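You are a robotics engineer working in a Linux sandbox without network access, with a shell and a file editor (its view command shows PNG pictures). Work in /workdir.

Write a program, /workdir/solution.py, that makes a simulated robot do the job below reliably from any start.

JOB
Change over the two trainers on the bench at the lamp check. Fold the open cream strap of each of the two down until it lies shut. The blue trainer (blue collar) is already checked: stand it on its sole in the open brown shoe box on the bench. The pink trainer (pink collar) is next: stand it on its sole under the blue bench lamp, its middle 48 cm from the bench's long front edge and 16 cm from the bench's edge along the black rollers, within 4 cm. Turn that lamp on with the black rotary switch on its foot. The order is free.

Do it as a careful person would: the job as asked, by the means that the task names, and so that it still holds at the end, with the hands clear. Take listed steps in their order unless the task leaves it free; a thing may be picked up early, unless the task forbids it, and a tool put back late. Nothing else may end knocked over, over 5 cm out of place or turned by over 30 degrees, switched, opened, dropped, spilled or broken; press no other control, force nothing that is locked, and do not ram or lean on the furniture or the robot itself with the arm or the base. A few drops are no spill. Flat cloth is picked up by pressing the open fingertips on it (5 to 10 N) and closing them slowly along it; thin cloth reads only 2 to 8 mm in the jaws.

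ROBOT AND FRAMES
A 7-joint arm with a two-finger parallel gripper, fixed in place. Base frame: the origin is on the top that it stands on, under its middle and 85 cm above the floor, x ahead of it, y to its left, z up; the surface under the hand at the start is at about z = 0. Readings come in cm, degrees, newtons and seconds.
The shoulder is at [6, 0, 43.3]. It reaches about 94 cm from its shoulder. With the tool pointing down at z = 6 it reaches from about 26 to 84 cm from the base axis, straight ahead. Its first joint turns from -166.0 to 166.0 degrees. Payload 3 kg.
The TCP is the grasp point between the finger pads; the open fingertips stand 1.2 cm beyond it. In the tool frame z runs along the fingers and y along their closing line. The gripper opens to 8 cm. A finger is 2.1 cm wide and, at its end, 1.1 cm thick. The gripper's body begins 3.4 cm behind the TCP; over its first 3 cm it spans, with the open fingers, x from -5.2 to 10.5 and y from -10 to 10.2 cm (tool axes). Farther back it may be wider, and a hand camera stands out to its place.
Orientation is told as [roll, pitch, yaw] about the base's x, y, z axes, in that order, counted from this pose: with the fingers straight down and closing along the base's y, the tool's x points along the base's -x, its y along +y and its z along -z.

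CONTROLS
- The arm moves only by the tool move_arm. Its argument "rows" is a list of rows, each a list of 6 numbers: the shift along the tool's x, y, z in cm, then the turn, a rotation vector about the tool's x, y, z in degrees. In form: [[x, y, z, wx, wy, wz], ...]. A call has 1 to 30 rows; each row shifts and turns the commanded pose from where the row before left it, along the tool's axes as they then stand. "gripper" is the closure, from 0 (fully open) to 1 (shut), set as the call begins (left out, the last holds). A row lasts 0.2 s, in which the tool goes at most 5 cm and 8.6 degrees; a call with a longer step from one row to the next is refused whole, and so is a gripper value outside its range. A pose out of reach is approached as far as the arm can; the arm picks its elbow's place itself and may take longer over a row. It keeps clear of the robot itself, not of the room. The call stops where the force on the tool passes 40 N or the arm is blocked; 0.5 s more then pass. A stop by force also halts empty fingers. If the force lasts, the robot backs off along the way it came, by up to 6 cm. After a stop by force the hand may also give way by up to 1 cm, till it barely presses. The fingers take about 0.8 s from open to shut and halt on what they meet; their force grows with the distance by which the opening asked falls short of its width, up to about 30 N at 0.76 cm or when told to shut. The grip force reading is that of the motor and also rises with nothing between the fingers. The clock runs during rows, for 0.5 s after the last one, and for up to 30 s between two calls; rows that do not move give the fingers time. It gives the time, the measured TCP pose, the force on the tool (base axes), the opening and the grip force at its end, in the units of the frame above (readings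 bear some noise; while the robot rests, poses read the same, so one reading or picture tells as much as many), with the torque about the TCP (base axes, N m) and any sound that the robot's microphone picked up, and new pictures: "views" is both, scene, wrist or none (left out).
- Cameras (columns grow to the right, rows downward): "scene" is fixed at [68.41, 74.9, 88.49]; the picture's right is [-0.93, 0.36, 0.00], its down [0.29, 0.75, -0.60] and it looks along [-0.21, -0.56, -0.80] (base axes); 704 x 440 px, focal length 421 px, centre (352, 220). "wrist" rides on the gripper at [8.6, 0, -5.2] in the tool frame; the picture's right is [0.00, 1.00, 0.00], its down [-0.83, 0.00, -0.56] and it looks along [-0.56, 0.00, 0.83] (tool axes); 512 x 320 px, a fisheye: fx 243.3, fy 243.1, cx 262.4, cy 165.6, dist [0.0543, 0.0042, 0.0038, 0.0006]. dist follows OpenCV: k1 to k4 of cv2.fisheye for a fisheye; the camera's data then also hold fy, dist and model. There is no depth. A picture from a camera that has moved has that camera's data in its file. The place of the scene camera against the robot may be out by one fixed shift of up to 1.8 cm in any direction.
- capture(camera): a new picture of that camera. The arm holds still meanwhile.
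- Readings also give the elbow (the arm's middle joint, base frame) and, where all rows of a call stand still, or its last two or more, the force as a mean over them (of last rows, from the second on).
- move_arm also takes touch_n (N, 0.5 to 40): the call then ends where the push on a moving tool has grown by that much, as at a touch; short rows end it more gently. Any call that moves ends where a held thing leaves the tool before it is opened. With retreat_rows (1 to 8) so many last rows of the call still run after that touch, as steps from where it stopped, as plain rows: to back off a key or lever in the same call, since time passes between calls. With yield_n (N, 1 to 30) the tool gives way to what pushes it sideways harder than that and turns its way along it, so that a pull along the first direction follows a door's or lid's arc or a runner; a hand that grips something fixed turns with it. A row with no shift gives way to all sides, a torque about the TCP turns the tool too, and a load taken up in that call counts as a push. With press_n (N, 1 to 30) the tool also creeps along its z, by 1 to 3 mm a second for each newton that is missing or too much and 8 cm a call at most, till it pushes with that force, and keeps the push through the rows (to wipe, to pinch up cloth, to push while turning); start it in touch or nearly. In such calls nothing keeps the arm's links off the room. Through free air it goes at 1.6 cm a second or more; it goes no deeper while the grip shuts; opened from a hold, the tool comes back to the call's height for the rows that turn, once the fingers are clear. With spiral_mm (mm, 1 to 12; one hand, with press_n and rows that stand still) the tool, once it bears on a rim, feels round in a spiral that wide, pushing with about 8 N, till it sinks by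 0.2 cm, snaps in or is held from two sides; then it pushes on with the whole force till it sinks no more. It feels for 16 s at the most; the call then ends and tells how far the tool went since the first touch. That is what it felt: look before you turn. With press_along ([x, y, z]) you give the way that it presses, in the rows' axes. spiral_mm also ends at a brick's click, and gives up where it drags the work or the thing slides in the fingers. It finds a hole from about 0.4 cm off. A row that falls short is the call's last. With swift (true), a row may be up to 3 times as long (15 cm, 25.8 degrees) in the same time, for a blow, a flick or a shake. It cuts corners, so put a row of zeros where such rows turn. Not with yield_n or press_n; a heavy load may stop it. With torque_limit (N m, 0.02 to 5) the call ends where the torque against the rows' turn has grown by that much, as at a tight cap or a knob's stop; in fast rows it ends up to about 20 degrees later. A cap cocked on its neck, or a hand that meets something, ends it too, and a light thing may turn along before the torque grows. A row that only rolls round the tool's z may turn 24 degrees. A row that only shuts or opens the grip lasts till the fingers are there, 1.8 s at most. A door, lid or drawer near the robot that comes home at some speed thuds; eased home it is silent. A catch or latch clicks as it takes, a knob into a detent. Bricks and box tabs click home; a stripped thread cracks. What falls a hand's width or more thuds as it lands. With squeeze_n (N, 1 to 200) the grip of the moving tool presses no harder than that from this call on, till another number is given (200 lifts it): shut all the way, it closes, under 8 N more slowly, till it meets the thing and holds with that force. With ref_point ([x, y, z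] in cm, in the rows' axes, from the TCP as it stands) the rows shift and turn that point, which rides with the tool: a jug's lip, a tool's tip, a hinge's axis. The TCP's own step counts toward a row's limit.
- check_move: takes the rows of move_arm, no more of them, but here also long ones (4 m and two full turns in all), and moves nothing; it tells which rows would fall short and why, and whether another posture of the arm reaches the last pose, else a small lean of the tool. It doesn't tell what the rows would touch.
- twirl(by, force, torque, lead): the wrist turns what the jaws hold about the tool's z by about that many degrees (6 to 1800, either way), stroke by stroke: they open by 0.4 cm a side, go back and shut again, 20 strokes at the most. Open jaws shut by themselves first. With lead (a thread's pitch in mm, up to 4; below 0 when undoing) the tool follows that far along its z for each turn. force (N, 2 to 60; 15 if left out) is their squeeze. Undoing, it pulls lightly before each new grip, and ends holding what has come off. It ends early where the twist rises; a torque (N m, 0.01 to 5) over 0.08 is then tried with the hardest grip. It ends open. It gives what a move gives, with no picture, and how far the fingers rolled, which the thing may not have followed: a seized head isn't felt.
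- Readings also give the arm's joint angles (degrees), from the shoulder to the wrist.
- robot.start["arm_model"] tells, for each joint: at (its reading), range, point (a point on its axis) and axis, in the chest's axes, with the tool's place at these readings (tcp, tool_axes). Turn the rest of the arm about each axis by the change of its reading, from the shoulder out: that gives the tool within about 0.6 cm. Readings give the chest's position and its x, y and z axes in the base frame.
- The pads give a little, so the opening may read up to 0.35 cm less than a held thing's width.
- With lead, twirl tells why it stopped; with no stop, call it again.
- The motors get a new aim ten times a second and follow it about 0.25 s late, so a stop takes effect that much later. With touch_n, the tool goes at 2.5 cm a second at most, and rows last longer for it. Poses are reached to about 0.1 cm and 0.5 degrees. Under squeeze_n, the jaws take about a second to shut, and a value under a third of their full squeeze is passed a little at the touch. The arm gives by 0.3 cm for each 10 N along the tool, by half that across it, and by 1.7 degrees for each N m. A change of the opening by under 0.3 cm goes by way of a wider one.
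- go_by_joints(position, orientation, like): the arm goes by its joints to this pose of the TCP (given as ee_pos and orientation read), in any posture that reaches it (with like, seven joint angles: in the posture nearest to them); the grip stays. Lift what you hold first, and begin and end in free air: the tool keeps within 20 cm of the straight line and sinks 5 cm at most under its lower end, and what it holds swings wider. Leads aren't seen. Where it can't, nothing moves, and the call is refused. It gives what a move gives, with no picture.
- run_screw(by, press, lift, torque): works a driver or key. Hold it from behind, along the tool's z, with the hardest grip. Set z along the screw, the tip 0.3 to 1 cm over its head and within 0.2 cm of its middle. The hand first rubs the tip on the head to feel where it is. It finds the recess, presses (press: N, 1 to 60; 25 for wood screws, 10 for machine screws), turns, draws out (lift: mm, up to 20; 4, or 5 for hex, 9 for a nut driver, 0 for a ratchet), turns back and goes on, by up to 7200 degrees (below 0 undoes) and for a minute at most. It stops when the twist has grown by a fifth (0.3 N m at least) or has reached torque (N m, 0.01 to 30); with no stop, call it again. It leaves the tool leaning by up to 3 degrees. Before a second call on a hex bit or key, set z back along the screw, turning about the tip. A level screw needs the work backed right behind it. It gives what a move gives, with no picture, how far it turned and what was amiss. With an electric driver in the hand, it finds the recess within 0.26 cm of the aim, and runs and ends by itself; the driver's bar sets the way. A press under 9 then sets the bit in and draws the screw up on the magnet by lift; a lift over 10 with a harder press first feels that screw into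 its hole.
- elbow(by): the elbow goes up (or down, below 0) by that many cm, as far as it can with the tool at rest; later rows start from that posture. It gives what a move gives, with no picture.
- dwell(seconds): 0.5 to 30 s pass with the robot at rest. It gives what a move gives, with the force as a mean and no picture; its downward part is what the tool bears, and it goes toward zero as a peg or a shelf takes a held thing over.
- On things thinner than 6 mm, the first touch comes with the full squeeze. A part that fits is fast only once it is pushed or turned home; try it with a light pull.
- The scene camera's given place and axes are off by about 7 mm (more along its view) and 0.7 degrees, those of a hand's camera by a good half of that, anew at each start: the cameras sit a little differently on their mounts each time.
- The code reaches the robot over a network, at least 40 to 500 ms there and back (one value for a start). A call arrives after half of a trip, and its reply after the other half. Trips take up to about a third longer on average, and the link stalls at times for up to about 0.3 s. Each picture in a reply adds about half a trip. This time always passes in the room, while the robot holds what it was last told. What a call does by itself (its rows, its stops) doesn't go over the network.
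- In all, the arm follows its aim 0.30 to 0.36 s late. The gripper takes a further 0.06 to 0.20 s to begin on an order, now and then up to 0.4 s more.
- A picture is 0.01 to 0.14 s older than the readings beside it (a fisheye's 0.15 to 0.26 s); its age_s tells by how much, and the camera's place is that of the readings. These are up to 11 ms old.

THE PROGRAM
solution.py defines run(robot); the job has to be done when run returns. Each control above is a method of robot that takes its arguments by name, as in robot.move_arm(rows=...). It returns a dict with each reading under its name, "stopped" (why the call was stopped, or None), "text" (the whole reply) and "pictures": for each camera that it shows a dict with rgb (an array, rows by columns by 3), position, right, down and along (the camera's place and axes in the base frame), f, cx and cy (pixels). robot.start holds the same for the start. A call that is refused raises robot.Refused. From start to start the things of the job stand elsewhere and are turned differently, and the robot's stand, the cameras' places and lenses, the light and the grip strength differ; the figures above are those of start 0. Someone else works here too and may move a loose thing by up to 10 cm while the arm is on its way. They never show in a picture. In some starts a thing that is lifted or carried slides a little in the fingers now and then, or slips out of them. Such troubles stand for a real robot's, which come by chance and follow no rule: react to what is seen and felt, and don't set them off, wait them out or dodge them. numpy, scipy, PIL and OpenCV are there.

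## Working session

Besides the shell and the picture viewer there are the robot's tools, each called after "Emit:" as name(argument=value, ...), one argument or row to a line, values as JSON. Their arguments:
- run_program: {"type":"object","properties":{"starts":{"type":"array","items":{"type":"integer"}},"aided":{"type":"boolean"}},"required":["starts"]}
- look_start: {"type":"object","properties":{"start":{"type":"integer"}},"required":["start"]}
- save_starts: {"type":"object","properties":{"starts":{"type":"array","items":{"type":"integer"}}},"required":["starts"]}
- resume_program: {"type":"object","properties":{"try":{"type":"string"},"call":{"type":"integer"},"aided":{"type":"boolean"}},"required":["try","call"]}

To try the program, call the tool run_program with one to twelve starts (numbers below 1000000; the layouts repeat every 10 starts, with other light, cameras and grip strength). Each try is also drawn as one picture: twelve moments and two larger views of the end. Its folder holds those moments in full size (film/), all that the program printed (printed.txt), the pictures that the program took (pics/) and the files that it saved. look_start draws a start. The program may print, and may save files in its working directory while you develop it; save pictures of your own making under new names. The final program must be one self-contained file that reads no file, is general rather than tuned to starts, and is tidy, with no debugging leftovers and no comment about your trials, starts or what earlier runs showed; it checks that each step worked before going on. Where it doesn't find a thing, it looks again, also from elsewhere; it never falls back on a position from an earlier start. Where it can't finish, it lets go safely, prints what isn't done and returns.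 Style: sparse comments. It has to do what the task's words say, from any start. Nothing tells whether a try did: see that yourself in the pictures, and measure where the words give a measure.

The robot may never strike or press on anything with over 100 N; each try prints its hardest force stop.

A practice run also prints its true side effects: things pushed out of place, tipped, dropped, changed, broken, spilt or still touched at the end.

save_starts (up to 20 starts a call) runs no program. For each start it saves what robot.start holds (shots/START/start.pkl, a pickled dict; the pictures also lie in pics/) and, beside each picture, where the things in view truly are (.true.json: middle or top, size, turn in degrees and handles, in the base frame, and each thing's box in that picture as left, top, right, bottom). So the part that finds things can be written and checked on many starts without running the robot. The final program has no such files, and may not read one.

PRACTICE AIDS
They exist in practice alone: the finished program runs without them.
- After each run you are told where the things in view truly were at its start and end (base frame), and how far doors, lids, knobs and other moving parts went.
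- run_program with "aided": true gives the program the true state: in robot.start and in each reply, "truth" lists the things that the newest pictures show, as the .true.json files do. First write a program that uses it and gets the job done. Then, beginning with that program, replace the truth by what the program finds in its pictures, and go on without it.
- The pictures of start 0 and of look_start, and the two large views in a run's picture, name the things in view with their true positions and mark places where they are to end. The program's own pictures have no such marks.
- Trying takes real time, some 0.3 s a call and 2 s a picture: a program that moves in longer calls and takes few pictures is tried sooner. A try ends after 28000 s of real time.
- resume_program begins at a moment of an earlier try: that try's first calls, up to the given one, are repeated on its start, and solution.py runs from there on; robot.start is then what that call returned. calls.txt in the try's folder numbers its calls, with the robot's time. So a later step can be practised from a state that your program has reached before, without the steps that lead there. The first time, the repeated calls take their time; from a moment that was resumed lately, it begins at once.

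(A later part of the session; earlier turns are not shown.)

Emit:
run_program(
  starts=[80,81,82,84,86,88,89,83],
  aided=true,
)

```text
start 80: the program ran to its end; ended at 480 s after 219 calls; force stops 0; side effects: none; picture: runs/037_start80/film.png
truly, at the start (base frame, cm): hook-and-loop strap middle [46.8, 3.5, 9.6], turned to 110.1 degrees (shut 0.0, open 120.0); left trainer middle [47.3, -3.4, 6.6], turned -172.0 degrees; box top [76.8, 31.6, 0.4], turned 177.0 degrees; hook-and-loop strap middle [41.1, 31.3, 9.6], turned to 110.1 degrees (shut 0.0, open 120.0); left trainer middle [45.2, 25.7, 6.6], turned -139.0 degrees; bench lamp switch middle [42.0, -31.0, 4.3], turned to 0.0 degrees (shut 0.0, open 60.0); conveyor speed switch middle [69.1, 14.0, 34.0], turned to 0.0 degrees (shut 0.0, open 60.0); ledge lamp switch middle [69.1, 14.0, 42.5], turned to 60.0 degrees (shut 0.0, open 60.0); conveyor stop button middle [76.3, 14.0, 34.0], slid to -0.0 (shut 0.0, open 0.4); heater switch middle [76.3, 14.0, 42.5], turned to 60.0 degrees (shut 0.0, open 60.0); conveyor start button middle [83.5, 14.0, 34.0], slid to -0.0 (shut 0.0, open 0.4); shoe box middle [76.8, 31.6, 7.5], turned 177.0 degrees; main switch middle [83.5, 14.0, 42.5], turned to 60.0 degrees (shut 0.0, open 60.0)
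truly, at the end (base frame, cm): hook-and-loop strap middle [75.9, 31.7, 9.8], turned to -0.0 degrees (shut 0.0, open 120.0); left trainer middle [76.6, 31.6, 7.0], turned -3.0 degrees; hook-and-loop strap middle [42.0, -6.0, 9.4], turned to -0.0 degrees (shut 0.0, open 120.0); left trainer middle [41.6, -6.5, 6.6], turned -120.0 degrees; bench lamp switch middle [42.0, -31.0, 4.3], turned to 60.0 degrees (shut 0.0, open 60.0); conveyor speed switch middle [69.1, 14.0, 34.0], turned to 0.0 degrees (shut 0.0, open 60.0); ledge lamp switch middle [69.1, 14.0, 42.5], turned to 60.0 degrees (shut 0.0, open 60.0); lid middle [52.5, -28.0, 14.4], turned 180.0 degrees; conveyor stop button middle [76.3, 14.0, 34.0], slid to -0.0 (shut 0.0, open 0.4); conveyor roller middle [59.6, -16.9, -1.7], turned to -6.1 degrees (shut 0.0, open 360.0); water bottle middle [52.5, -28.0, 7.4], turned 180.0 degrees; heater switch middle [76.3, 14.0, 42.5], turned to 60.0 degrees (shut 0.0, open 60.0); conveyor roller middle [64.6, -16.9, -1.7], turned to 0.0 degrees (shut 0.0, open 360.0); conveyor start button middle [83.5, 14.0, 34.0], slid to -0.0 (shut 0.0, open 0.4); conveyor roller middle [69.7, -16.9, -1.7], turned to 0.0 degrees (shut 0.0, open 360.0); main switch middle [83.5, 14.0, 42.5], turned to 60.0 degrees (shut 0.0, open 60.0)
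truly, parts that move: hook-and-loop strap turns from 0 (shut) to 120 (open) degrees: 110.1 at the start, 110.1 to 110.1 on the way, 110.1 at the end; hook-and-loop strap turns from 0 (shut) to 120 (open) degrees: 110.1 at the start, 110.1 to 110.1 on the way, 110.1 at the end; bench lamp switch turns from 0 (shut) to 60 (open) degrees: 0 at the start, 0 to 60 on the way, 60 at the end; conveyor speed switch turns from 0 (shut) to 60 (open) degrees: 0 at the start, 0 to 0 on the way, 0 at the end; ledge lamp switch turns from 0 (shut) to 60 (open) degrees: 60 at the start, 60 to 60 on the way, 60 at the end; conveyor stop button slides from 0 (shut) to 4 (open) mm: -0 at the start, -0 to -0 on the way, -0 at the end; heater switch turns from 0 (shut) to 60 (open) degrees: 60 at the start, 60 to 60 on the way, 60 at the end; conveyor start button slides from 0 (shut) to 4 (open) mm: -0 at the start, -0 to -0 on the way, -0 at the end
the blue trainer slipped out of the fingers
the blue trainer slipped out of the fingers

start 81: the program ran to its end; ended at 571 s after 225 calls; force stops 0; side effects: none; picture: runs/037_start81/film.png
truly, at the start (base frame, cm): hook-and-loop strap middle [33.0, 34.5, 9.6], turned to 110.1 degrees (shut 0.0, open 120.0); left trainer middle [33.4, 27.6, 6.6], turned -172.0 degrees; box top [33.7, 69.4, 0.5], turned 22.0 degrees; hook-and-loop strap middle [18.5, 53.5, 9.6], turned to 110.1 degrees (shut 0.0, open 120.0); left trainer middle [15.5, 47.2, 6.6], turned 159.0 degrees; bench lamp switch middle [51.6, 7.8, 4.3], turned to 0.0 degrees (shut 0.0, open 60.0); conveyor speed switch middle [38.9, 58.8, 34.0], turned to 0.0 degrees (shut 0.0, open 60.0); ledge lamp switch middle [38.9, 58.8, 42.5],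 turned to 60.0 degrees (shut 0.0, open 60.0); conveyor stop button middle [44.0, 63.9, 34.0], slid to -0.0 (shut 0.0, open 0.4); heater switch middle [44.0, 63.9, 42.5], turned to 60.0 degrees (shut 0.0, open 60.0); shoe box middle [33.7, 69.4, 7.6], turned 22.0 degrees; conveyor start button middle [49.1, 69.0, 34.0], slid to -0.0 (shut 0.0, open 0.4); main switch middle [49.1, 69.0, 42.5], turned to 60.0 degrees (shut 0.0, open 60.0)
truly, at the end (base frame, cm): hook-and-loop strap middle [32.8, 69.4, 9.9], turned to -0.0 degrees (shut 0.0, open 120.0); left trainer middle [33.5, 69.6, 7.1], turned 22.0 degrees; hook-and-loop strap middle [34.8, 24.9, 9.4], turned to 0.0 degrees (shut 0.0, open 120.0); left trainer middle [34.7, 24.2, 6.6], turned -91.0 degrees; bench lamp switch middle [51.6, 7.8, 4.3], turned to 60.0 degrees (shut 0.0, open 60.0); conveyor speed switch middle [38.9, 58.8, 34.0], turned to 0.0 degrees (shut 0.0, open 60.0); ledge lamp switch middle [38.9, 58.8, 42.5], turned to 60.0 degrees (shut 0.0, open 60.0); lid middle [56.9, 17.3, 14.4], turned -135.0 degrees; conveyor stop button middle [44.0, 63.9, 34.0], slid to -0.0 (shut 0.0, open 0.4); conveyor roller middle [54.1, 30.2, -1.7], turned to 0.0 degrees (shut 0.0, open 360.0); water bottle middle [56.9, 17.3, 7.4], turned -135.0 degrees; heater switch middle [44.0, 63.9, 42.5], turned to 60.0 degrees (shut 0.0, open 60.0); conveyor roller middle [57.7, 33.8, -1.7], turned to 0.0 degrees (shut 0.0, open 360.0); conveyor roller middle [61.2, 37.3, -1.7], turned to 0.0 degrees (shut 0.0, open 360.0); conveyor start button middle [49.1, 69.0, 34.0], slid to -0.0 (shut 0.0, open 0.4); shoe box middle [34.0, 69.6, 7.6], turned 22.0 degrees
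truly, parts that move: hook-and-loop strap turns from 0 (shut) to 120 (open) degrees: 110.1 at the start, 110.1 to 110.1 on the way, 110.1 at the end; hook-and-loop strap turns from 0 (shut) to 120 (open) degrees: 110.1 at the start, 110.1 to 110.1 on the way, 110.1 at the end; bench lamp switch turns from 0 (shut) to 60 (open) degrees: 0 at the start, 0 to 60 on the way, 60 at the end; conveyor speed switch turns from 0 (shut) to 60 (open) degrees: 0 at the start, 0 to 0 on the way, 0 at the end; ledge lamp switch turns from 0 (shut) to 60 (open) degrees: 60 at the start, 60 to 60 on the way, 60 at the end; conveyor stop button slides from 0 (shut) to 4 (open) mm: -0 at the start, -0 to -0 on the way, -0 at the end; heater switch turns from 0 (shut) to 60 (open) degrees: 60 at the start, 60 to 60 on the way, 60 at the end; conveyor start button slides from 0 (shut) to 4 (open) mm: -0 at the start, -0 to -0 on the way, -0 at the end
the blue trainer slipped out of the fingers
the blue trainer slipped out of the fingers

start 82: the program ran to its end; ended at 752 s after 293 calls; force stops 1, the hardest at 40 N; side effects: none; picture: runs/037_start82/film.png
truly, at the start (base frame, cm): hook-and-loop strap middle [36.3, 16.4, 9.6], turned to 110.1 degrees (shut 0.0, open 120.0); left trainer middle [34.0, 22.9, 6.6], turned 24.0 degrees; box top [35.1, 72.4, 0.4], turned 41.0 degrees; hook-and-loop strap middle [19.0, 54.4, 9.6], turned to 110.1 degrees (shut 0.0, open 120.0); left trainer middle [15.6, 48.4, 6.6], turned 155.0 degrees; bench lamp switch middle [51.6, 7.8, 4.3], turned to 0.0 degrees (shut 0.0, open 60.0); conveyor speed switch middle [38.9, 58.8, 34.0], turned to 0.0 degrees (shut 0.0, open 60.0); ledge lamp switch middle [38.9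, 58.8, 42.5], turned to 60.0 degrees (shut 0.0, open 60.0); conveyor stop button middle [44.0, 63.9, 34.0], slid to -0.0 (shut 0.0, open 0.4); heater switch middle [44.0, 63.9, 42.5], turned to 60.0 degrees (shut 0.0, open 60.0); conveyor start button middle [49.1, 69.0, 34.0], slid to -0.0 (shut 0.0, open 0.4); shoe box middle [35.1, 72.4, 7.5], turned 41.0 degrees; main switch middle [49.1, 69.0, 42.5], turned to 60.0 degrees (shut 0.0, open 60.0)
truly, at the end (base frame, cm): hook-and-loop strap middle [34.6, 71.9, 9.8], turned to -0.0 degrees (shut 0.0, open 120.0); left trainer middle [35.3, 72.0, 7.0], turned 17.0 degrees; hook-and-loop strap middle [34.7, 24.5, 9.4], turned to -0.0 degrees (shut 0.0, open 120.0); left trainer middle [34.8, 23.8, 6.6], turned -74.0 degrees; bench lamp switch middle [51.6, 7.8, 4.3], turned to 60.0 degrees (shut 0.0, open 60.0); conveyor speed switch middle [38.9, 58.8, 34.0], turned to 0.0 degrees (shut 0.0, open 60.0); ledge lamp switch middle [38.9, 58.8, 42.5], turned to 60.0 degrees (shut 0.0, open 60.0); lid middle [56.9, 17.3, 14.4], turned -135.0 degrees; conveyor stop button middle [44.0, 63.9, 34.0], slid to -0.0 (shut 0.0, open 0.4); conveyor roller middle [54.1, 30.2, -1.7], turned to 0.0 degrees (shut 0.0, open 360.0); water bottle middle [56.9, 17.3, 7.4], turned -135.0 degrees; heater switch middle [44.0, 63.9, 42.5], turned to 60.0 degrees (shut 0.0, open 60.0); conveyor roller middle [57.7, 33.8, -1.7], turned to 0.0 degrees (shut 0.0, open 360.0); conveyor roller middle [61.2, 37.4, -1.7], turned to 0.0 degrees (shut 0.0, open 360.0); conveyor start button middle [49.1, 69.0, 34.0], slid to -0.0 (shut 0.0, open 0.4); cement cup middle [38.2, -2.8, 2.5], turned -135.0 degrees
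truly, parts that move: hook-and-loop strap turns from 0 (shut) to 120 (open) degrees: 110.1 at the start, 110.1 to 110.1 on the way, 110.1 at the end; hook-and-loop strap turns from 0 (shut) to 120 (open) degrees: 110.1 at the start, 110.1 to 117.2 on the way, 117.2 at the end; bench lamp switch turns from 0 (shut) to 60 (open) degrees: 0 at the start, 0 to 60 on the way, 60 at the end; conveyor speed switch turns from 0 (shut) to 60 (open) degrees: 0 at the start, 0 to 0 on the way, 0 at the end; ledge lamp switch turns from 0 (shut) to 60 (open) degrees: 60 at the start, 60 to 60 on the way, 60 at the end; conveyor stop button slides from 0 (shut) to 4 (open) mm: -0 at the start, -0 to -0 on the way, -0 at the end; heater switch turns from 0 (shut) to 60 (open) degrees: 60 at the start, 60 to 60 on the way, 60 at the end; conveyor start button slides from 0 (shut) to 4 (open) mm: -0 at the start, -0 to -0 on the way, -0 at the end
the fingers got no hold on the blue trainer
the blue trainer slipped out of the fingers
the blue trainer slipped out of the fingers
the blue trainer was not where it had been

start 84: the program ran to its end; ended at 1040 s after 363 calls; force stops 0; side effects: none; picture: runs/037_start84/film.png
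truly, at the start (base frame, cm): hook-and-loop strap middle [24.9, -31.8, 9.6], turned to 110.1 degrees (shut 0.0, open 120.0); left trainer middle [19.6, -36.3, 6.6], turned 135.0 degrees; box top [67.8, -30.2, 0.4], turned 129.0 degrees; hook-and-loop strap middle [45.3, -17.7, 9.6], turned to 110.1 degrees (shut 0.0, open 120.0); left trainer middle [43.9, -10.9, 6.6], turned 17.0 degrees; bench UV spot top [19.1, -33.2, 0.0], turned 135.0 degrees; bench lamp switch middle [4.3, -48.1, 4.3], turned to 0.0 degrees (shut 0.0, open 60.0); lid middle [13.8, -53.4, 14.4], turned 135.0 degrees; conveyor speed switch middle [55.2, -35.4, 34.0], turned to 0.0 degrees (shut 0.0, open 60.0); ledge lamp switch middle [55.2, -35.4, 42.5], turned to 60.0 degrees (shut 0.0, open 60.0); conveyor stop button middle [60.3, -40.5, 34.0], slid to -0.0 (shut 0.0, open 0.4); water bottle middle [13.8, -53.4, 7.4], turned 135.0 degrees; heater switch middle [60.3, -40.5, 42.5], turned to 60.0 degrees (shut 0.0, open 60.0); conveyor roller middle [26.6, -50.5, -1.7], turned to 0.0 degrees (shut 0.0, open 360.0); conveyor roller middle [30.2, -54.1, -1.7], turned to 0.0 degrees (shut 0.0, open 360.0); conveyor start button middle [65.4, -45.6, 34.0], slid to -0.0 (shut 0.0, open 0.4)
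truly, at the end (base frame, cm): hook-and-loop strap middle [66.4, -29.8, 9.8], turned to -0.0 degrees (shut 0.0, open 120.0); left trainer middle [66.6, -30.5, 7.0], turned -63.0 degrees; hook-and-loop strap middle [20.9, -31.8, 9.4], turned to -0.0 degrees (shut 0.0, open 120.0); left trainer middle [20.3, -31.5, 6.6], turned 165.0 degrees; bench lamp switch middle [4.3, -48.1, 4.3], turned to 60.0 degrees (shut 0.0, open 60.0); conveyor speed switch middle [55.2, -35.4, 34.0], turned to 0.0 degrees (shut 0.0, open 60.0); ledge lamp switch middle [55.2, -35.4, 42.5], turned to 60.0 degrees (shut 0.0, open 60.0); lid middle [13.8, -53.4, 14.4], turned 135.0 degrees; conveyor stop button middle [60.3, -40.5, 34.0], slid to -0.0 (shut 0.0, open 0.4); conveyor roller middle [26.6, -50.5, -1.7], turned to 0.0 degrees (shut 0.0, open 360.0); water bottle middle [13.8, -53.4, 7.4], turned 135.0 degrees; heater switch middle [60.3, -40.5, 42.5], turned to 60.0 degrees (shut 0.0, open 60.0); conveyor roller middle [30.2, -54.1, -1.7], turned to 0.0 degrees (shut 0.0, open 360.0); conveyor roller middle [33.8, -57.7, -1.7], turned to 0.0 degrees (shut 0.0, open 360.0); conveyor start button middle [65.4, -45.6, 34.0], slid to -0.0 (shut 0.0, open 0.4); cement cup middle [-6.4, -34.6, 2.5], turned 135.0 degrees
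truly, parts that move: hook-and-loop strap turns from 0 (shut) to 120 (open) degrees: 110.1 at the start, 110.1 to 110.1 on the way, 110.1 at the end; hook-and-loop strap turns from 0 (shut) to 120 (open) degrees: 110.1 at the start, 110.1 to 110.1 on the way, 110.1 at the end; bench lamp switch turns from 0 (shut) to 60 (open) degrees: 0 at the start, 0 to 60 on the way, 60 at the end; conveyor speed switch turns from 0 (shut) to 60 (open) degrees: 0 at the start, 0 to 0 on the way, 0 at the end; ledge lamp switch turns from 0 (shut) to 60 (open) degrees: 60 at the start, 60 to 60 on the way, 60 at the end; conveyor stop button slides from 0 (shut) to 4 (open) mm: -0 at the start, -0 to -0 on the way, -0 at the end; heater switch turns from 0 (shut) to 60 (open) degrees: 60 at the start, 60 to 60 on the way, 60 at the end; conveyor roller turns from 0 (shut) to 360 (open) degrees: 0 at the start, 0 to 0 on the way, 0 at the end
no grasp suits the blue trainer
no grasp suits the blue trainer
the blue trainer slipped out of the fingers
the blue trainer slipped out of the fingers
the blue trainer was not where it had been
the blue trainer was not where it had been
the blue trainer was not where it had been
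the fingers got no hold on the blue trainer

start 86: the program ran to its end; ended at 414 s after 150 calls; force stops 0; side effects: shoe tipped; shoe was dropped, not set down; picture: runs/037_start86/film.png
truly, at the start (base frame, cm): hook-and-loop strap middle [23.2, 27.2, 9.6], turned to 110.1 degrees (shut 0.0, open 120.0); left trainer middle [30.1, 27.0, 6.6], turned -87.0 degrees; box top [33.8, 69.0, 0.5], turned 113.0 degrees; hook-and-loop strap middle [10.4, 40.2, 9.6], turned to 110.1 degrees (shut 0.0, open 120.0); left trainer middle [10.4, 47.1, 6.6], turned 4.0 degrees; bench UV spot top [36.8, 22.6, 0.0], turned -135.0 degrees; bench lamp switch middle [51.6, 7.8, 4.3], turned to 0.0 degrees (shut 0.0, open 60.0); lid middle [56.9, 17.3, 14.4], turned -135.0 degrees; conveyor speed switch middle [38.9, 58.8, 34.0], turned to 0.0 degrees (shut 0.0, open 60.0); ledge lamp switch middle [38.9, 58.8, 42.5], turned to 60.0 degrees (shut 0.0, open 60.0); conveyor stop button middle [44.0, 63.9, 34.0], slid to -0.0 (shut 0.0, open 0.4); heater switch middle [44.0, 63.9, 42.5], turned to 60.0 degrees (shut 0.0, open 60.0); water bottle middle [56.9, 17.3, 7.4], turned -135.0 degrees; conveyor start button middle [49.1, 69.0, 34.0], slid to -0.0 (shut 0.0, open 0.4); main switch middle [49.1, 69.0, 42.5], turned to 60.0 degrees (shut 0.0, open 60.0); conveyor roller middle [54.1, 30.2, -1.7], turned to 0.0 degrees (shut 0.0, open 360.0)
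truly, at the end (base frame, cm): hook-and-loop strap middle [57.7, 124.0, -81.5], turned to -0.0 degrees (shut 0.0, open 120.0); left trainer middle [57.3, 126.7, -81.0], turned 174.0 degrees; hook-and-loop strap middle [10.1, 40.0, 9.4], turned to 113.7 degrees (shut 0.0, open 120.0); left trainer middle [10.2, 47.1, 6.6], turned 4.0 degrees; bench UV spot top [36.8, 22.6, 0.0], turned -135.0 degrees; bench lamp switch middle [51.6, 7.8, 4.3], turned to 0.0 degrees (shut 0.0, open 60.0); conveyor speed switch middle [38.9, 58.8, 34.0], turned to 0.0 degrees (shut 0.0, open 60.0); ledge lamp switch middle [38.9, 58.8, 42.5], turned to 60.0 degrees (shut 0.0, open 60.0); conveyor stop button middle [44.0, 63.9, 34.0], slid to -0.0 (shut 0.0, open 0.4)
truly, parts that move: hook-and-loop strap turns from 0 (shut) to 120 (open) degrees: 110.1 at the start, 110.1 to 110.1 on the way, 110.1 at the end; hook-and-loop strap turns from 0 (shut) to 120 (open) degrees: 110.1 at the start, 110.1 to 110.1 on the way, 110.1 at the end; bench lamp switch turns from 0 (shut) to 60 (open) degrees: 0 at the start, 0 to 0 on the way, 0 at the end; conveyor speed switch turns from 0 (shut) to 60 (open) degrees: 0 at the start, 0 to 0 on the way, 0 at the end; ledge lamp switch turns from 0 (shut) to 60 (open) degrees: 60 at the start, 60 to 60 on the way, 60 at the end; conveyor stop button slides from 0 (shut) to 4 (open) mm: -0 at the start, -0 to -0 on the way, -0 at the end; heater switch turns from 0 (shut) to 60 (open) degrees: 60 at the start, 60 to 60 on the way, 60 at the end; conveyor start button slides from 0 (shut) to 4 (open) mm: -0 at the start, -0 to -0 on the way, -0 at the end
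the blue trainer slipped out of the fingers
the blue trainer slipped out of the fingers
the blue trainer was not found
the blue trainer was not found
the blue trainer was not found
Not done: stand the blue trainer in the box
Not done: shut the strap of the pink trainer
Not done: turn the lamp on
Not done: stand the pink trainer under the lamp

start 88: the program ran to its end; ended at 466 s after 190 calls; force stops 1, the hardest at 40 N; side effects: none; picture: runs/037_start88/film.png
truly, at the start (base frame, cm): hook-and-loop strap middle [26.9, 43.6, 9.6], turned to 110.1 degrees (shut 0.0, open 120.0); left trainer middle [32.3, 39.4, 6.6], turned -123.0 degrees; box top [33.9, 72.1, 0.4], turned -135.0 degrees; hook-and-loop strap middle [11.4, 54.3, 9.6], turned to 110.1 degrees (shut 0.0, open 120.0); left trainer middle [16.0, 59.4, 6.6], turned -37.0 degrees; bench UV spot top [40.3, 26.2, 0.0], turned -135.0 degrees; bench lamp switch middle [55.1, 11.3, 4.3], turned to 0.0 degrees (shut 0.0, open 60.0); conveyor speed switch middle [42.5, 62.3, 34.0], turned to 0.0 degrees (shut 0.0, open 60.0); ledge lamp switch middle [42.5, 62.3, 42.5], turned to 60.0 degrees (shut 0.0, open 60.0); conveyor stop button middle [47.6, 67.4, 34.0], slid to -0.0 (shut 0.0, open 0.4); heater switch middle [47.6, 67.4, 42.5], turned to 60.0 degrees (shut 0.0, open 60.0); shoe box middle [33.9, 72.1, 7.5], turned -135.0 degrees; conveyor start button middle [52.7, 72.5, 34.0], slid to -0.0 (shut 0.0, open 0.4); main switch middle [52.7, 72.5, 42.5], turned to 60.0 degrees (shut 0.0, open 60.0); lid middle [60.5, 20.9, 14.4], turned -135.0 degrees; conveyor roller middle [57.6, 33.7, -1.7], turned to 0.0 degrees (shut 0.0, open 360.0)
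truly, at the end (base frame, cm): hook-and-loop strap middle [32.5, 73.1, 9.8], turned to -0.0 degrees (shut 0.0, open 120.0); left trainer middle [31.8, 73.0, 7.0], turned -159.0 degrees; hook-and-loop strap middle [38.6, 27.4, 9.4], turned to -0.0 degrees (shut 0.0, open 120.0); left trainer middle [38.2, 26.8, 6.6], turned -119.0 degrees; bench lamp switch middle [55.1, 11.3, 4.3], turned to 60.0 degrees (shut 0.0, open 60.0); conveyor speed switch middle [42.5, 62.3, 34.0], turned to 0.0 degrees (shut 0.0, open 60.0); lid middle [60.5, 20.9, 14.4], turned -135.0 degrees; ledge lamp switch middle [42.5, 62.3, 42.5], turned to 60.0 degrees (shut 0.0, open 60.0); conveyor stop button middle [47.6, 67.4, 34.0], slid to -0.0 (shut 0.0, open 0.4); conveyor roller middle [57.6, 33.7, -1.7], turned to 0.0 degrees (shut 0.0, open 360.0); water bottle middle [60.5, 20.9, 7.4], turned -135.0 degrees; conveyor roller middle [61.2, 37.3, -1.7], turned to 0.0 degrees (shut 0.0, open 360.0); heater switch middle [47.6, 67.4, 42.5], turned to 60.0 degrees (shut 0.0, open 60.0); shoe box middle [33.9, 72.2, 7.5], turned -135.0 degrees; conveyor roller middle [64.8, 40.9, -1.7], turned to 0.0 degrees (shut 0.0, open 360.0); conveyor start button middle [52.7, 72.5, 34.0], slid to -0.0 (shut 0.0, open 0.4)
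truly, parts that move: hook-and-loop strap turns from 0 (shut) to 120 (open) degrees: 110.1 at the start, 110.1 to 110.1 on the way, 110.1 at the end; hook-and-loop strap turns from 0 (shut) to 120 (open) degrees: 110.1 at the start, 110.1 to 110.1 on the way, 110.1 at the end; bench lamp switch turns from 0 (shut) to 60 (open) degrees: 0 at the start, 0 to 60 on the way, 60 at the end; conveyor speed switch turns from 0 (shut) to 60 (open) degrees: 0 at the start, 0 to 0 on the way, 0 at the end; ledge lamp switch turns from 0 (shut) to 60 (open) degrees: 60 at the start, 60 to 60 on the way, 60 at the end; conveyor stop button slides from 0 (shut) to 4 (open) mm: -0 at the start, -0 to -0 on the way, -0 at the end; heater switch turns from 0 (shut) to 60 (open) degrees: 60 at the start, 60 to 60 on the way, 60 at the end; conveyor start button slides from 0 (shut) to 4 (open) mm: -0 at the start, -0 to -0 on the way, -0 at the end
the blue trainer slipped out of the fingers
the blue trainer was not where it had been
the blue trainer slipped out of the fingers

start 89: the program ran to its end; ended at 529 s after 199 calls; force stops 0; side effects: none; picture: runs/037_start89/film.png
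truly, at the start (base frame, cm): hook-and-loop strap middle [38.6, 33.8, 9.6], turned to 110.1 degrees (shut 0.0, open 120.0); left trainer middle [32.5, 30.6, 6.6], turned 122.0 degrees; box top [33.9, 69.5, 0.5], turned -92.0 degrees; hook-and-loop strap middle [6.5, 58.2, 9.6], turned to 110.1 degrees (shut 0.0, open 120.0); left trainer middle [6.1, 51.3, 6.6], turned -178.0 degrees; bench lamp switch middle [51.6, 7.8, 4.3], turned to 0.0 degrees (shut 0.0, open 60.0); conveyor speed switch middle [38.9, 58.8, 34.0], turned to 0.0 degrees (shut 0.0, open 60.0); ledge lamp switch middle [38.9, 58.8, 42.5], turned to 60.0 degrees (shut 0.0, open 60.0); conveyor stop button middle [44.0, 63.9, 34.0], slid to -0.0 (shut 0.0, open 0.4); heater switch middle [44.0, 63.9, 42.5], turned to 60.0 degrees (shut 0.0, open 60.0); conveyor start button middle [49.1, 69.0, 34.0], slid to -0.0 (shut 0.0, open 0.4); main switch middle [49.1, 69.0, 42.5], turned to 60.0 degrees (shut 0.0, open 60.0); shoe box middle [33.8, 69.6, 7.6], turned -92.0 degrees; lid middle [56.9, 17.3, 14.4], turned -135.0 degrees
truly, at the end (base frame, cm): hook-and-loop strap middle [33.9, 70.2, 9.9], turned to -0.0 degrees (shut 0.0, open 120.0); left trainer middle [33.7, 69.5, 7.1], turned -92.0 degrees; hook-and-loop strap middle [34.4, 24.8, 9.4], turned to -0.0 degrees (shut 0.0, open 120.0); left trainer middle [34.5, 24.1, 6.6], turned -75.0 degrees; bench lamp switch middle [51.6, 7.8, 4.3], turned to 59.9 degrees (shut 0.0, open 60.0); conveyor speed switch middle [38.9, 58.8, 34.0], turned to 0.0 degrees (shut 0.0, open 60.0); ledge lamp switch middle [38.9, 58.8, 42.5], turned to 60.0 degrees (shut 0.0, open 60.0); lid middle [56.9, 17.3, 14.4], turned -135.0 degrees; conveyor stop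 button middle [44.0, 63.9, 34.0], slid to -0.0 (shut 0.0, open 0.4); conveyor roller middle [54.1, 30.2, -1.7], turned to 0.0 degrees (shut 0.0, open 360.0); water bottle middle [56.9, 17.3, 7.4], turned -135.0 degrees; heater switch middle [44.0, 63.9, 42.5], turned to 60.0 degrees (shut 0.0, open 60.0); conveyor roller middle [57.7, 33.8, -1.7], turned to 0.0 degrees (shut 0.0, open 360.0); conveyor start button middle [49.1, 69.0, 34.0], slid to -0.0 (shut 0.0, open 0.4); shoe box middle [33.8, 69.6, 7.6], turned -92.0 degrees; conveyor roller middle [61.2, 37.4, -1.7], turned to 0.0 degrees (shut 0.0, open 360.0)
truly, parts that move: hook-and-loop strap turns from 0 (shut) to 120 (open) degrees: 110.1 at the start, 107.4 to 110.1 on the way, 107.4 at the end; hook-and-loop strap turns from 0 (shut) to 120 (open) degrees: 110.1 at the start, 110.1 to 110.1 on the way, 110.1 at the end; bench lamp switch turns from 0 (shut) to 60 (open) degrees: 0 at the start, 0 to 59.9 on the way, 59.9 at the end; conveyor speed switch turns from 0 (shut) to 60 (open) degrees: 0 at the start, 0 to 0 on the way, 0 at the end; ledge lamp switch turns from 0 (shut) to 60 (open) degrees: 60 at the start, 60 to 60 on the way, 60 at the end; conveyor stop button slides from 0 (shut) to 4 (open) mm: -0 at the start, -0 to -0 on the way, -0 at the end; heater switch turns from 0 (shut) to 60 (open) degrees: 60 at the start, 60 to 60 on the way, 60 at the end; conveyor start button slides from 0 (shut) to 4 (open) mm: -0 at the start, -0 to -0 on the way, -0 at the end
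the blue trainer slipped out of the fingers
the blue trainer slipped out of the fingers

start 83: the program ran to its end; ended at 521 s after 221 calls; force stops 1, the hardest at 40 N; side effects: box was pushed out of place; picture: runs/037_start83/film.png
truly, at the start (base frame, cm): hook-and-loop strap middle [40.8, -13.1, 9.6], turned to 110.1 degrees (shut 0.0, open 120.0); left trainer middle [43.2, -6.6, 6.6], turned -16.0 degrees; hook-and-loop strap middle [40.5, 35.0, 9.6], turned to 110.1 degrees (shut 0.0, open 120.0); left trainer middle [39.9, 28.1, 6.6], turned 180.0 degrees; bench lamp switch middle [42.0, -31.0, 4.3], turned to 0.0 degrees (shut 0.0, open 60.0); conveyor speed switch middle [69.1, 14.0, 34.0], turned to 0.0 degrees (shut 0.0, open 60.0); ledge lamp switch middle [69.1, 14.0, 42.5], turned to 60.0 degrees (shut 0.0, open 60.0); conveyor stop button middle [76.3, 14.0, 34.0], slid to -0.0 (shut 0.0, open 0.4); heater switch middle [76.3, 14.0, 42.5], turned to 60.0 degrees (shut 0.0, open 60.0); lid middle [52.5, -28.0, 14.4], turned 180.0 degrees; conveyor start button middle [83.5, 14.0, 34.0], slid to -0.0 (shut 0.0, open 0.4); main switch middle [83.5, 14.0, 42.5], turned to 60.0 degrees (shut 0.0, open 60.0); conveyor roller middle [59.6, -16.9, -1.7], turned to 0.0 degrees (shut 0.0, open 360.0); water bottle middle [52.5, -28.0, 7.4], turned 180.0 degrees; conveyor roller middle [64.6, -16.9, -1.7], turned to 0.0 degrees (shut 0.0, open 360.0); outfeed curtain strip middle [87.7, 4.7, 11.2], turned to -0.0 degrees (shut 0.0, open 80.0)
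truly, at the end (base frame, cm): hook-and-loop strap middle [79.0, 32.7, 9.8], turned to -0.0 degrees (shut 0.0, open 120.0); left trainer middle [79.2, 32.0, 7.0], turned -65.0 degrees; hook-and-loop strap middle [43.1, -7.1, 9.4], turned to -0.0 degrees (shut 0.0, open 120.0); left trainer middle [42.5, -7.4, 6.6], turned -151.0 degrees; bench lamp switch middle [42.0, -31.0, 4.3], turned to 59.9 degrees (shut 0.0, open 60.0); conveyor speed switch middle [69.1, 14.0, 34.0], turned to 0.0 degrees (shut 0.0, open 60.0); ledge lamp switch middle [69.1, 14.0, 42.5], turned to 60.0 degrees (shut 0.0, open 60.0); lid middle [52.5, -28.0, 14.4], turned 180.0 degrees; conveyor stop button middle [76.3, 14.0, 34.0], slid to -0.0 (shut 0.0, open 0.4); conveyor roller middle [59.6, -16.9, -1.7], turned to 0.0 degrees (shut 0.0, open 360.0); water bottle middle [52.5, -28.0, 7.4], turned 180.0 degrees; heater switch middle [76.3, 14.0, 42.5], turned to 60.0 degrees (shut 0.0, open 60.0); conveyor roller middle [64.6, -16.9, -1.7], turned to 0.0 degrees (shut 0.0, open 360.0); conveyor start button middle [83.5, 14.0, 34.0], slid to -0.0 (shut 0.0, open 0.4); conveyor roller middle [69.7, -16.9, -1.7], turned to 0.0 degrees (shut 0.0, open 360.0); main switch middle [83.5, 14.0, 42.5], turned to 60.0 degrees (shut 0.0, open 60.0)
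truly, parts that move: hook-and-loop strap turns from 0 (shut) to 120 (open) degrees: 110.1 at the start, 110.1 to 110.1 on the way, 110.1 at the end; hook-and-loop strap turns from 0 (shut) to 120 (open) degrees: 110.1 at the start, 110.1 to 110.2 on the way, 110.2 at the end; bench lamp switch turns from 0 (shut) to 60 (open) degrees: 0 at the start, 0 to 59.9 on the way, 59.9 at the end; conveyor speed switch turns from 0 (shut) to 60 (open) degrees: 0 at the start, 0 to 0 on the way, 0 at the end; ledge lamp switch turns from 0 (shut) to 60 (open) degrees: 60 at the start, 60 to 60 on the way, 60 at the end; conveyor stop button slides from 0 (shut) to 4 (open) mm: -0 at the start, -0 to -0 on the way, -0 at the end; heater switch turns from 0 (shut) to 60 (open) degrees: 60 at the start, 60 to 60 on the way, 60 at the end; conveyor start button slides from 0 (shut) to 4 (open) mm: -0 at the start, -0 to -0 on the way, -0 at the end
the blue trainer slipped out of the fingers
the blue trainer slipped out of the fingers
the blue trainer slipped out of the fingers
the pink trainer slipped out of the fingers
```

```bash
cd /workdir && cat dev/lg; grep -n "force\|blocked" runs/037_start8{2,3,8}/log.txt | cut -c1-220; echo; dev/brief 037_start83 230 | head -90
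```

```text
#!/bin/bash
cat /workdir/runs/$1*/log.txt | sed 's/stopped in row/s/; s/the force on the tool changed by as much as was asked[^|]*/touch /' | cut -c1-${2:-170}
runs/037_start82/log.txt:22:   21 58.2 move n11 [-15.3 -36.2  12.7] F[0.4, -0.4, -1.7] w1.68  stopped in row 10: the force on the tool changed by as much as was asked; the commanded po
runs/037_start82/log.txt:39:   35 100.5 move n1 [-15.2 -36.3  12.7] F[-0.8, 1.5, 1.1] w1.69  stopped in row 1: the force on the tool passed its limit at 40 N (the readings are from af
runs/037_start82/log.txt:64:   58 157.4 move n12 [ -9.7 -35.4   9.7] F[-0.1, 0.2, -2.1] w5.58  stopped in row 10: the force on the tool changed by as much as was asked; the commanded po
runs/037_start82/log.txt:172:   155 415.2 move n12 [-26.3 -12.1  13.1] F[-0.1, -1.0, -1.7] w1.18  stopped in row 10: the force on the tool changed by as much as was asked; the commanded po
runs/037_start82/log.txt:203:   186 493.4 move n29 [ 16.3 -12.8  14.5] F[0.2, -0.1, -2.7] w1.14  stopped in row 27: the force on the tool changed by as much as was asked; the commanded po
runs/037_start82/log.txt:228:   209 561.0 move n12 [-12.9 -21.    9.1] F[0.6, -0.4, -1.9] w5.68  stopped in row 10: the force on the tool changed by as much as was asked; the commanded po
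runs/037_start82/log.txt:241:   223 586.1 move n7 [-12.8  -9.   10.8] F[-0.1, 0.0, -0.4] w0.01  stopped in row 7: the force on the tool changed by as much as was asked; the commanded pos
runs/037_start82/log.txt:296:   278 725.3 move n11 [-12.9 -42.6   9. ] F[0.4, -1.0, -0.6] w5.67  stopped in row 10: the force on the tool changed by as much as was asked; the commanded po
runs/037_start83/log.txt:23:   21 65.1 go_b n0 [-17.5 -36.2  12.3] F[-1.5, -1.9, 3.1] w0.0  the force on the tool passed its limit at 40 N (the readings are from after the stop); the
runs/037_start83/log.txt:132:   125 310.0 move n29 [21.2 -6.2 13.6] F[0.4, -0.8, -1.4] w1.16  stopped in row 29: the force on the tool changed by as much as was asked; the commanded po
runs/037_start83/log.txt:211:   204 492.3 move n12 [-10.2 -44.4  10.4] F[0.2, 0.4, -0.7] w5.6  stopped in row 9: the force on the tool changed by as much as was asked; the commanded pos
runs/037_start88/log.txt:113:   104 295.6 move n29 [ 13.4 -11.7  13.4] F[0.8, 0.2, -2.8] w1.15  stopped in row 28: the force on the tool changed by as much as was asked; the commanded po
runs/037_start88/log.txt:154:   147 378.1 move n4 [-14.5 -66.1   4. ] F[1.4, 0.3, 0.5] w8.01 click stopped in row 4: the force on the tool passed its limit at 40 N (the readings are from af
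runs/037_start88/log.txt:181:   173 435.3 move n12 [-13.8 -47.9  12.6] F[0.4, -0.7, -1.6] w1.73  stopped in row 10: the force on the tool changed by as much as was asked; the commanded po

 look | blue wrist [-14.3 -46.8] -18 t0 s0.62 E0.2/-1/t0 | pink wrist [-17.4 -12.2] 179 t0 s0.72 E0.3/-1/t0 | box wrist [ 17.2 -13.6] 123 t0 s0.50
SURVEY
 look | blue wrist [-14.1 -46.7] -17 t0 s0.70 E0.3/-1/t0 | pink wrist [-17.3 -12.] 179 t0 s0.64 E0.3/-1/t0 | box wrist [ 17.3 -13.3] 124 t0 s0.43 E0.2/-0/t0
FOLD blue
REACH_FOR blue aside
 look | blue wrist [-14.3 -46.3] -16 t0 s0.66 E0.1/0/t0 | pink wrist [-17.3 -12.] 176 t0 s0.61 E0.4/-4/t0
 grasp (([-6. , 0. , 9.1]), ([ 0.2, -0. , -1. ]), (4.8, 6.6)) cpu14
PICK blue
 15 40.6 move n1 [-23.7 -43.7 15.6] F[-0.4, -0.3, -0.2] w7.98 
 16 44.8 move n17 [-20. -44.7 9.1] F[0.4, 0.0, -0.3] w7.98 
 17 46.8 move n1 [-20. -44.6 9.1] F[0.1, 0.7, 0.8] w5.72 
 18 48.6 move n4 [-20. -44.6 10.6] F[0.3, -0.4, -1.5] w5.72 
 look | blue HELD [-15. -46.2 1.1] -16 t6 E0.1/-0/t7 | pink wrist [-17.3 -12.1] 175 t0 s0.50 E0.5/-5/t0
SET_DOWN aside
 21 65.1 go_b n0 [-17.5 -36.2 12.3] F[-1.5, -1.9, 3.1] w0.0 the force on the tool passed its limit at 40 N (the readings are from after the stop); the
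 22 66.9 move n1 [-17.5 -36.2 12.2] F[-0.2, -0.1, -0.1] w8.0 
!! the blue trainer slipped out of the fingers
 look | blue wrist [-15.1 -32.5] 38 t0 s0.68 E0.1/-1/t0
FOLD blue
 look | blue wrist [-15.1 -32.6] 38 t0 s0.73 E0.2/-1/t0 | pink wrist [-17.5 -11.8] 179 t0 s0.74 E0.1/-1/t0 | box wrist [ 17.1 -13.1] 124 t0 s0.38
 35 90.3 move n4 [ -7.8 -41.9 16.7] F[-0.5, -0.6, -0.4] w0.01 
 36 93.5 move n12 [ -7.7 -41.8 10.8] F[0.1, -0.2, 0.6] w0.01 
 look | blue wrist [-15.1 -32.5] 37 t0 s0.50 E0.2/-2/t0
 39 102.6 move n7 [ -9.1 -40.2 10.9] F[2.4, -2.4, 2.5] w0.01 
 40 104.6 move n6 [ -9.1 -38.6 11.5] F[0.7, -0.4, 0.3] w0.01 
 41 106.5 move n6 [ -9.5 -37.1 12.6] F[-0.3, 0.0, 0.1] w0.01 
 42 108.5 move n6 [ -9.9 -35.4 13. ] F[0.0, 0.5, -0.3] w0.01 
 43 110.5 move n6 [-10.8 -33.7 13.1] F[-0.7, 0.1, 0.0] w0.01 
 44 112.4 move n6 [-12.1 -32.1 12.8] F[0.5, -0.1, 0.2] w0.01 
 45 114.5 move n7 [-13.7 -30.8 12.2] F[-0.7, 0.0, 0.4] w0.01 
 46 116.5 move n6 [-15.3 -30.1 11.6] F[5.9, 1.0, 7.8] w0.01 click 
 47 118.2 move n5 [-11.2 -33.9 21.5] F[0.4, 0.5, 0.0] w0.01 
 look | blue wrist [-16. -32.1] 36 t0 s0.63 E0.2/-0/t0 | pink wrist [-17.5 -11.8] 179 t0 s0.73 E0.1/-0/t0 | box wrist [ 17.1 -13.] 124 t0 s0.33
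FIND box
 look | blue wrist [-15.8 -32.3] 36 t0 s0.66 E0.3/-0/t0 | pink wrist [-17.3 -12.1] -180 t0 s0.48 E0.5/0/t0 | box wrist [ 17.3 -13.2] 124 t0 s0.41 E0.2/0/t0
REACH_FOR blue box
 look | blue wrist [-16. -32.] 37 t0 s0.67 E0.1/-0/t0 | pink wrist [-17.3 -12.1] 175 t0 s0.30 E0.4/-5/t0
 grasp (([-1.9, 0. , 13.1]), ([-0.3, 0. , -1. ]), (0.4, 2.6)) cpu20
PICK blue
 60 161.1 move n1 [-17.4 -33.4 16.1] F[-0.2, 0.4, 0.2] w5.48 
 61 163.2 move n7 [-17.4 -33.1 13.1] F[-0.4, 0.4, 0.2] w5.48 
 62 164.8 move n1 [-17.4 -33.1 13.1] F[-1.1, -0.1, 0.8] w1.19 
 63 166.3 move n4 [-17.4 -33.1 14.7] F[0.6, -0.1, -3.0] w1.19 
 look | blue HELD [-15.8 -31.8 1.5] 36 t2 E0.2/-0/t0
SET_DOWN box
DROP [ -5.8 -17.7 18.8] 6.0
 72 180.3 move n3 [ 1.9 -12.2 32.3] F[0.1, 0.4, -0.8] w7.94 
 73 182.0 move n1 [ 1.9 -12.2 32.3] F[-0.8, -1.3, 1.0] w0.0 
 74 183.8 move n1 [ 1.9 -12.2 32.3] F[0.8, -0.2, 1.3] w8.0 
!! the blue trainer slipped out of the fingers
 look | blue wrist [ -0. -11.8] -111 t0 s0.71 E0.2/0/t0 | pink wrist [-17.5 -12.3] -179 t0 s0.47 E0.6/1/t0 | box wrist [21.6 -8.6] 106 t0 s0.54 E0.3/1/t0
FIND box
 look | blue wrist [ 0.1 -11.9] -111 t0 s0.49 E0.4/0/t0| box wrist [21.6 -8.5] 105 t0 s0.45 E0.2/1/t0
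REACH_FOR blue box
 look | blue wrist [ 0.1 -11.7] -111 t0 s0.67 E0.2/0/t0 | pink wrist [-17.6 -11.9] -180 t0 s0.55 E0.3/1/t0 | box wrist [21.6 -8.4] 105 t0 s0.39
 grasp (([-1.9, 0. , 13.1]), ([-0.3, 0. , -1. ]), (0.4, 2.6)) cpu17
PICK blue
 87 227.7 move n1 [ 0.7 -10.1 16.2] F[0.0, 0.5, -0.1] w5.49 
 88 230.1 move n8 [ 0.8 -9.9 13.1] F[-0.1, 0.6, 0.1] w5.49 
 89 231.7 move n1 [ 0.8 -9.9 13.1] F[0.2, -0.8, -0.7] w1.16 
 90 233.2 move n4 [ 0.8 -9.9 14.6] F[-0.1, 0.6, -2.1] w1.16 
 look | blue HELD [ 0.2 -11.9 1.5] -111 t1 E0.3/0/t0 | pink wrist [-17.5 -11.1] 173 t0 s0.51 E0.6/-6/t0 | box wrist [21.4 -8.3] 106 t0 s0.36
SET_DOWN box
DROP [ 0.8 -13.6 4.8] 13.0
 95 238.9 move n3 [ -2.6 -10. 30. ] F[0.4, -0.1, -0.4] w8.01 
 96 240.7 move n1 [-2.6 -9.9 29.9] F[-0.1, 0.1, 0.3] w0.0 
 97 242.4 move n1 [-2.6 -9.9 29.9] F[0.3, -0.3, 0.0] w7.99 
!! the blue trainer slipped out of the fingers
 look | blue wrist [ 2.7 -13.7] -109 t0 s0.57 E0.3/0/t0 | pink wrist [-17.3 -12.] 179 t0 s0.57 E0.4/-0/t0 | box wrist [22.2 -7.9] 102 t0 s0.50
FIND box
 look | blue wrist [ 2.5 -13.7] -110 t0 s0.41 E0.3/-0/t0| box wrist [22.2 -8.] 102 t0 s0.46 E0.2/-0/t0
REACH_FOR blue box
 look | blue wrist [ 2.6 -13.6] -109 t0 s0.73 E0.2/0/t0 | pink wrist [-17.6 -12.2] -179 t0 s0.60 E0.5/1/t0
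 grasp (([-1.9, 0. , 12.9]), ([ 0., 0., -1.]), (0.4, 2.6)) cpu16
PICK blue
 110 283.3 move n1 [ 3.1 -12. 15.9] F[0.2, -0.3, 0.5] w5.53 
 111 285.6 move n8 [ 3.3 -11.8 12.9] F[0.1, -0.1, -0.6] w5.53 
 112 287.2 move n1 [ 3.3 -11.8 13. ] F[-1.8, 0.7, 2.1] w1.16 
 113 288.8 move n4 [ 3.2 -11.8 14.4] F[-0.5, 0.6, -1.8] w1.16 
 look | blue HELD [ 2.6 -13.7 1.5] -109 t0 E0.2/-0/t0 | pink wrist [-17.6 -12.1] -179 t0 s0.57 E0.4/2/t0
SET_DOWN box
 look | blue HELD [21.8 -7.6 17.1] -65 t2 E0.2/0/t2 | pink wrist [-17.3 -12.3] -180 t0 s0.48 E0.6/1/t0 | box wrist [22.2 -8.] 102 t0 s0.41
 124 301.9 move n1 [21.3 -6.2 30.5] F[0.2, -0.5, -2.7] w1.16 
 125 310.0 move n29 [21.2 -6.2 13.6] F[0.4, -0.8, -1.4] w1.16 s 29: touch 
 126 311.3 move n1 [21.2 -6.2 13.6] F[-0.1, 0.7, 0.3] w5.46 
 127 314.7 move n12 [21.2 -6.1 30.4] F[-0.4, -0.1, -0.1] w5.46 
FIND blue
 look | blue wrist [22. -8.] -66 t0 s0.73 E0.4/-1/t0 | pink wrist [-17.5 -12.2] 180 t0 s0.49 E0.5/0/t0 | box wrist [22.2 -8.] 102 t0 s0.43
FOLD pink
 look| pink wrist [-17.3 -12.] 180 t0 s0.69 E0.3/0/t0
```

View /workdir/runs/037_start83/film.png

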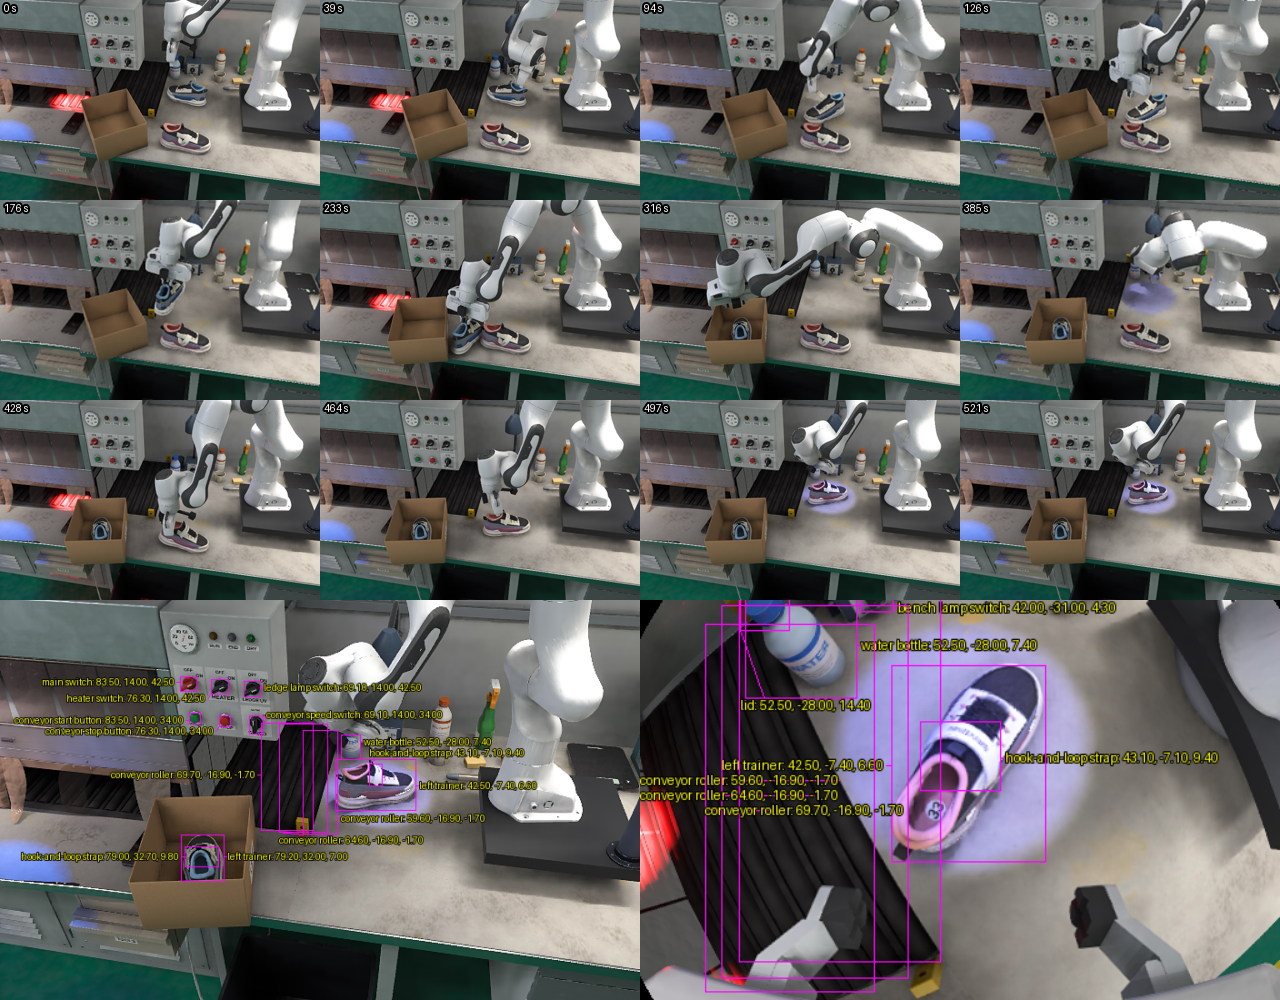

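```bash
cd /workdir && dev/build && cp solution.py dev/final_v2.py && rm -rf dev/src_v2 && cp -r src dev/src_v2 && tail -15 solution.py && wc -l solution.py
```

```text
            except Trouble:
                self.arm.shift(-25 * Z, step=0.5, touch_n=5)
                self.arm.grip(8.0)
                self.arm.shift(8 * Z)


def run(robot):
    job = Job(robot)
    try:
        job.work()
    except Trouble as trouble:
        print(trouble)
    job.leave()
    for text in job.steps():
        print("Not done:", text)
1581 solution.py
```

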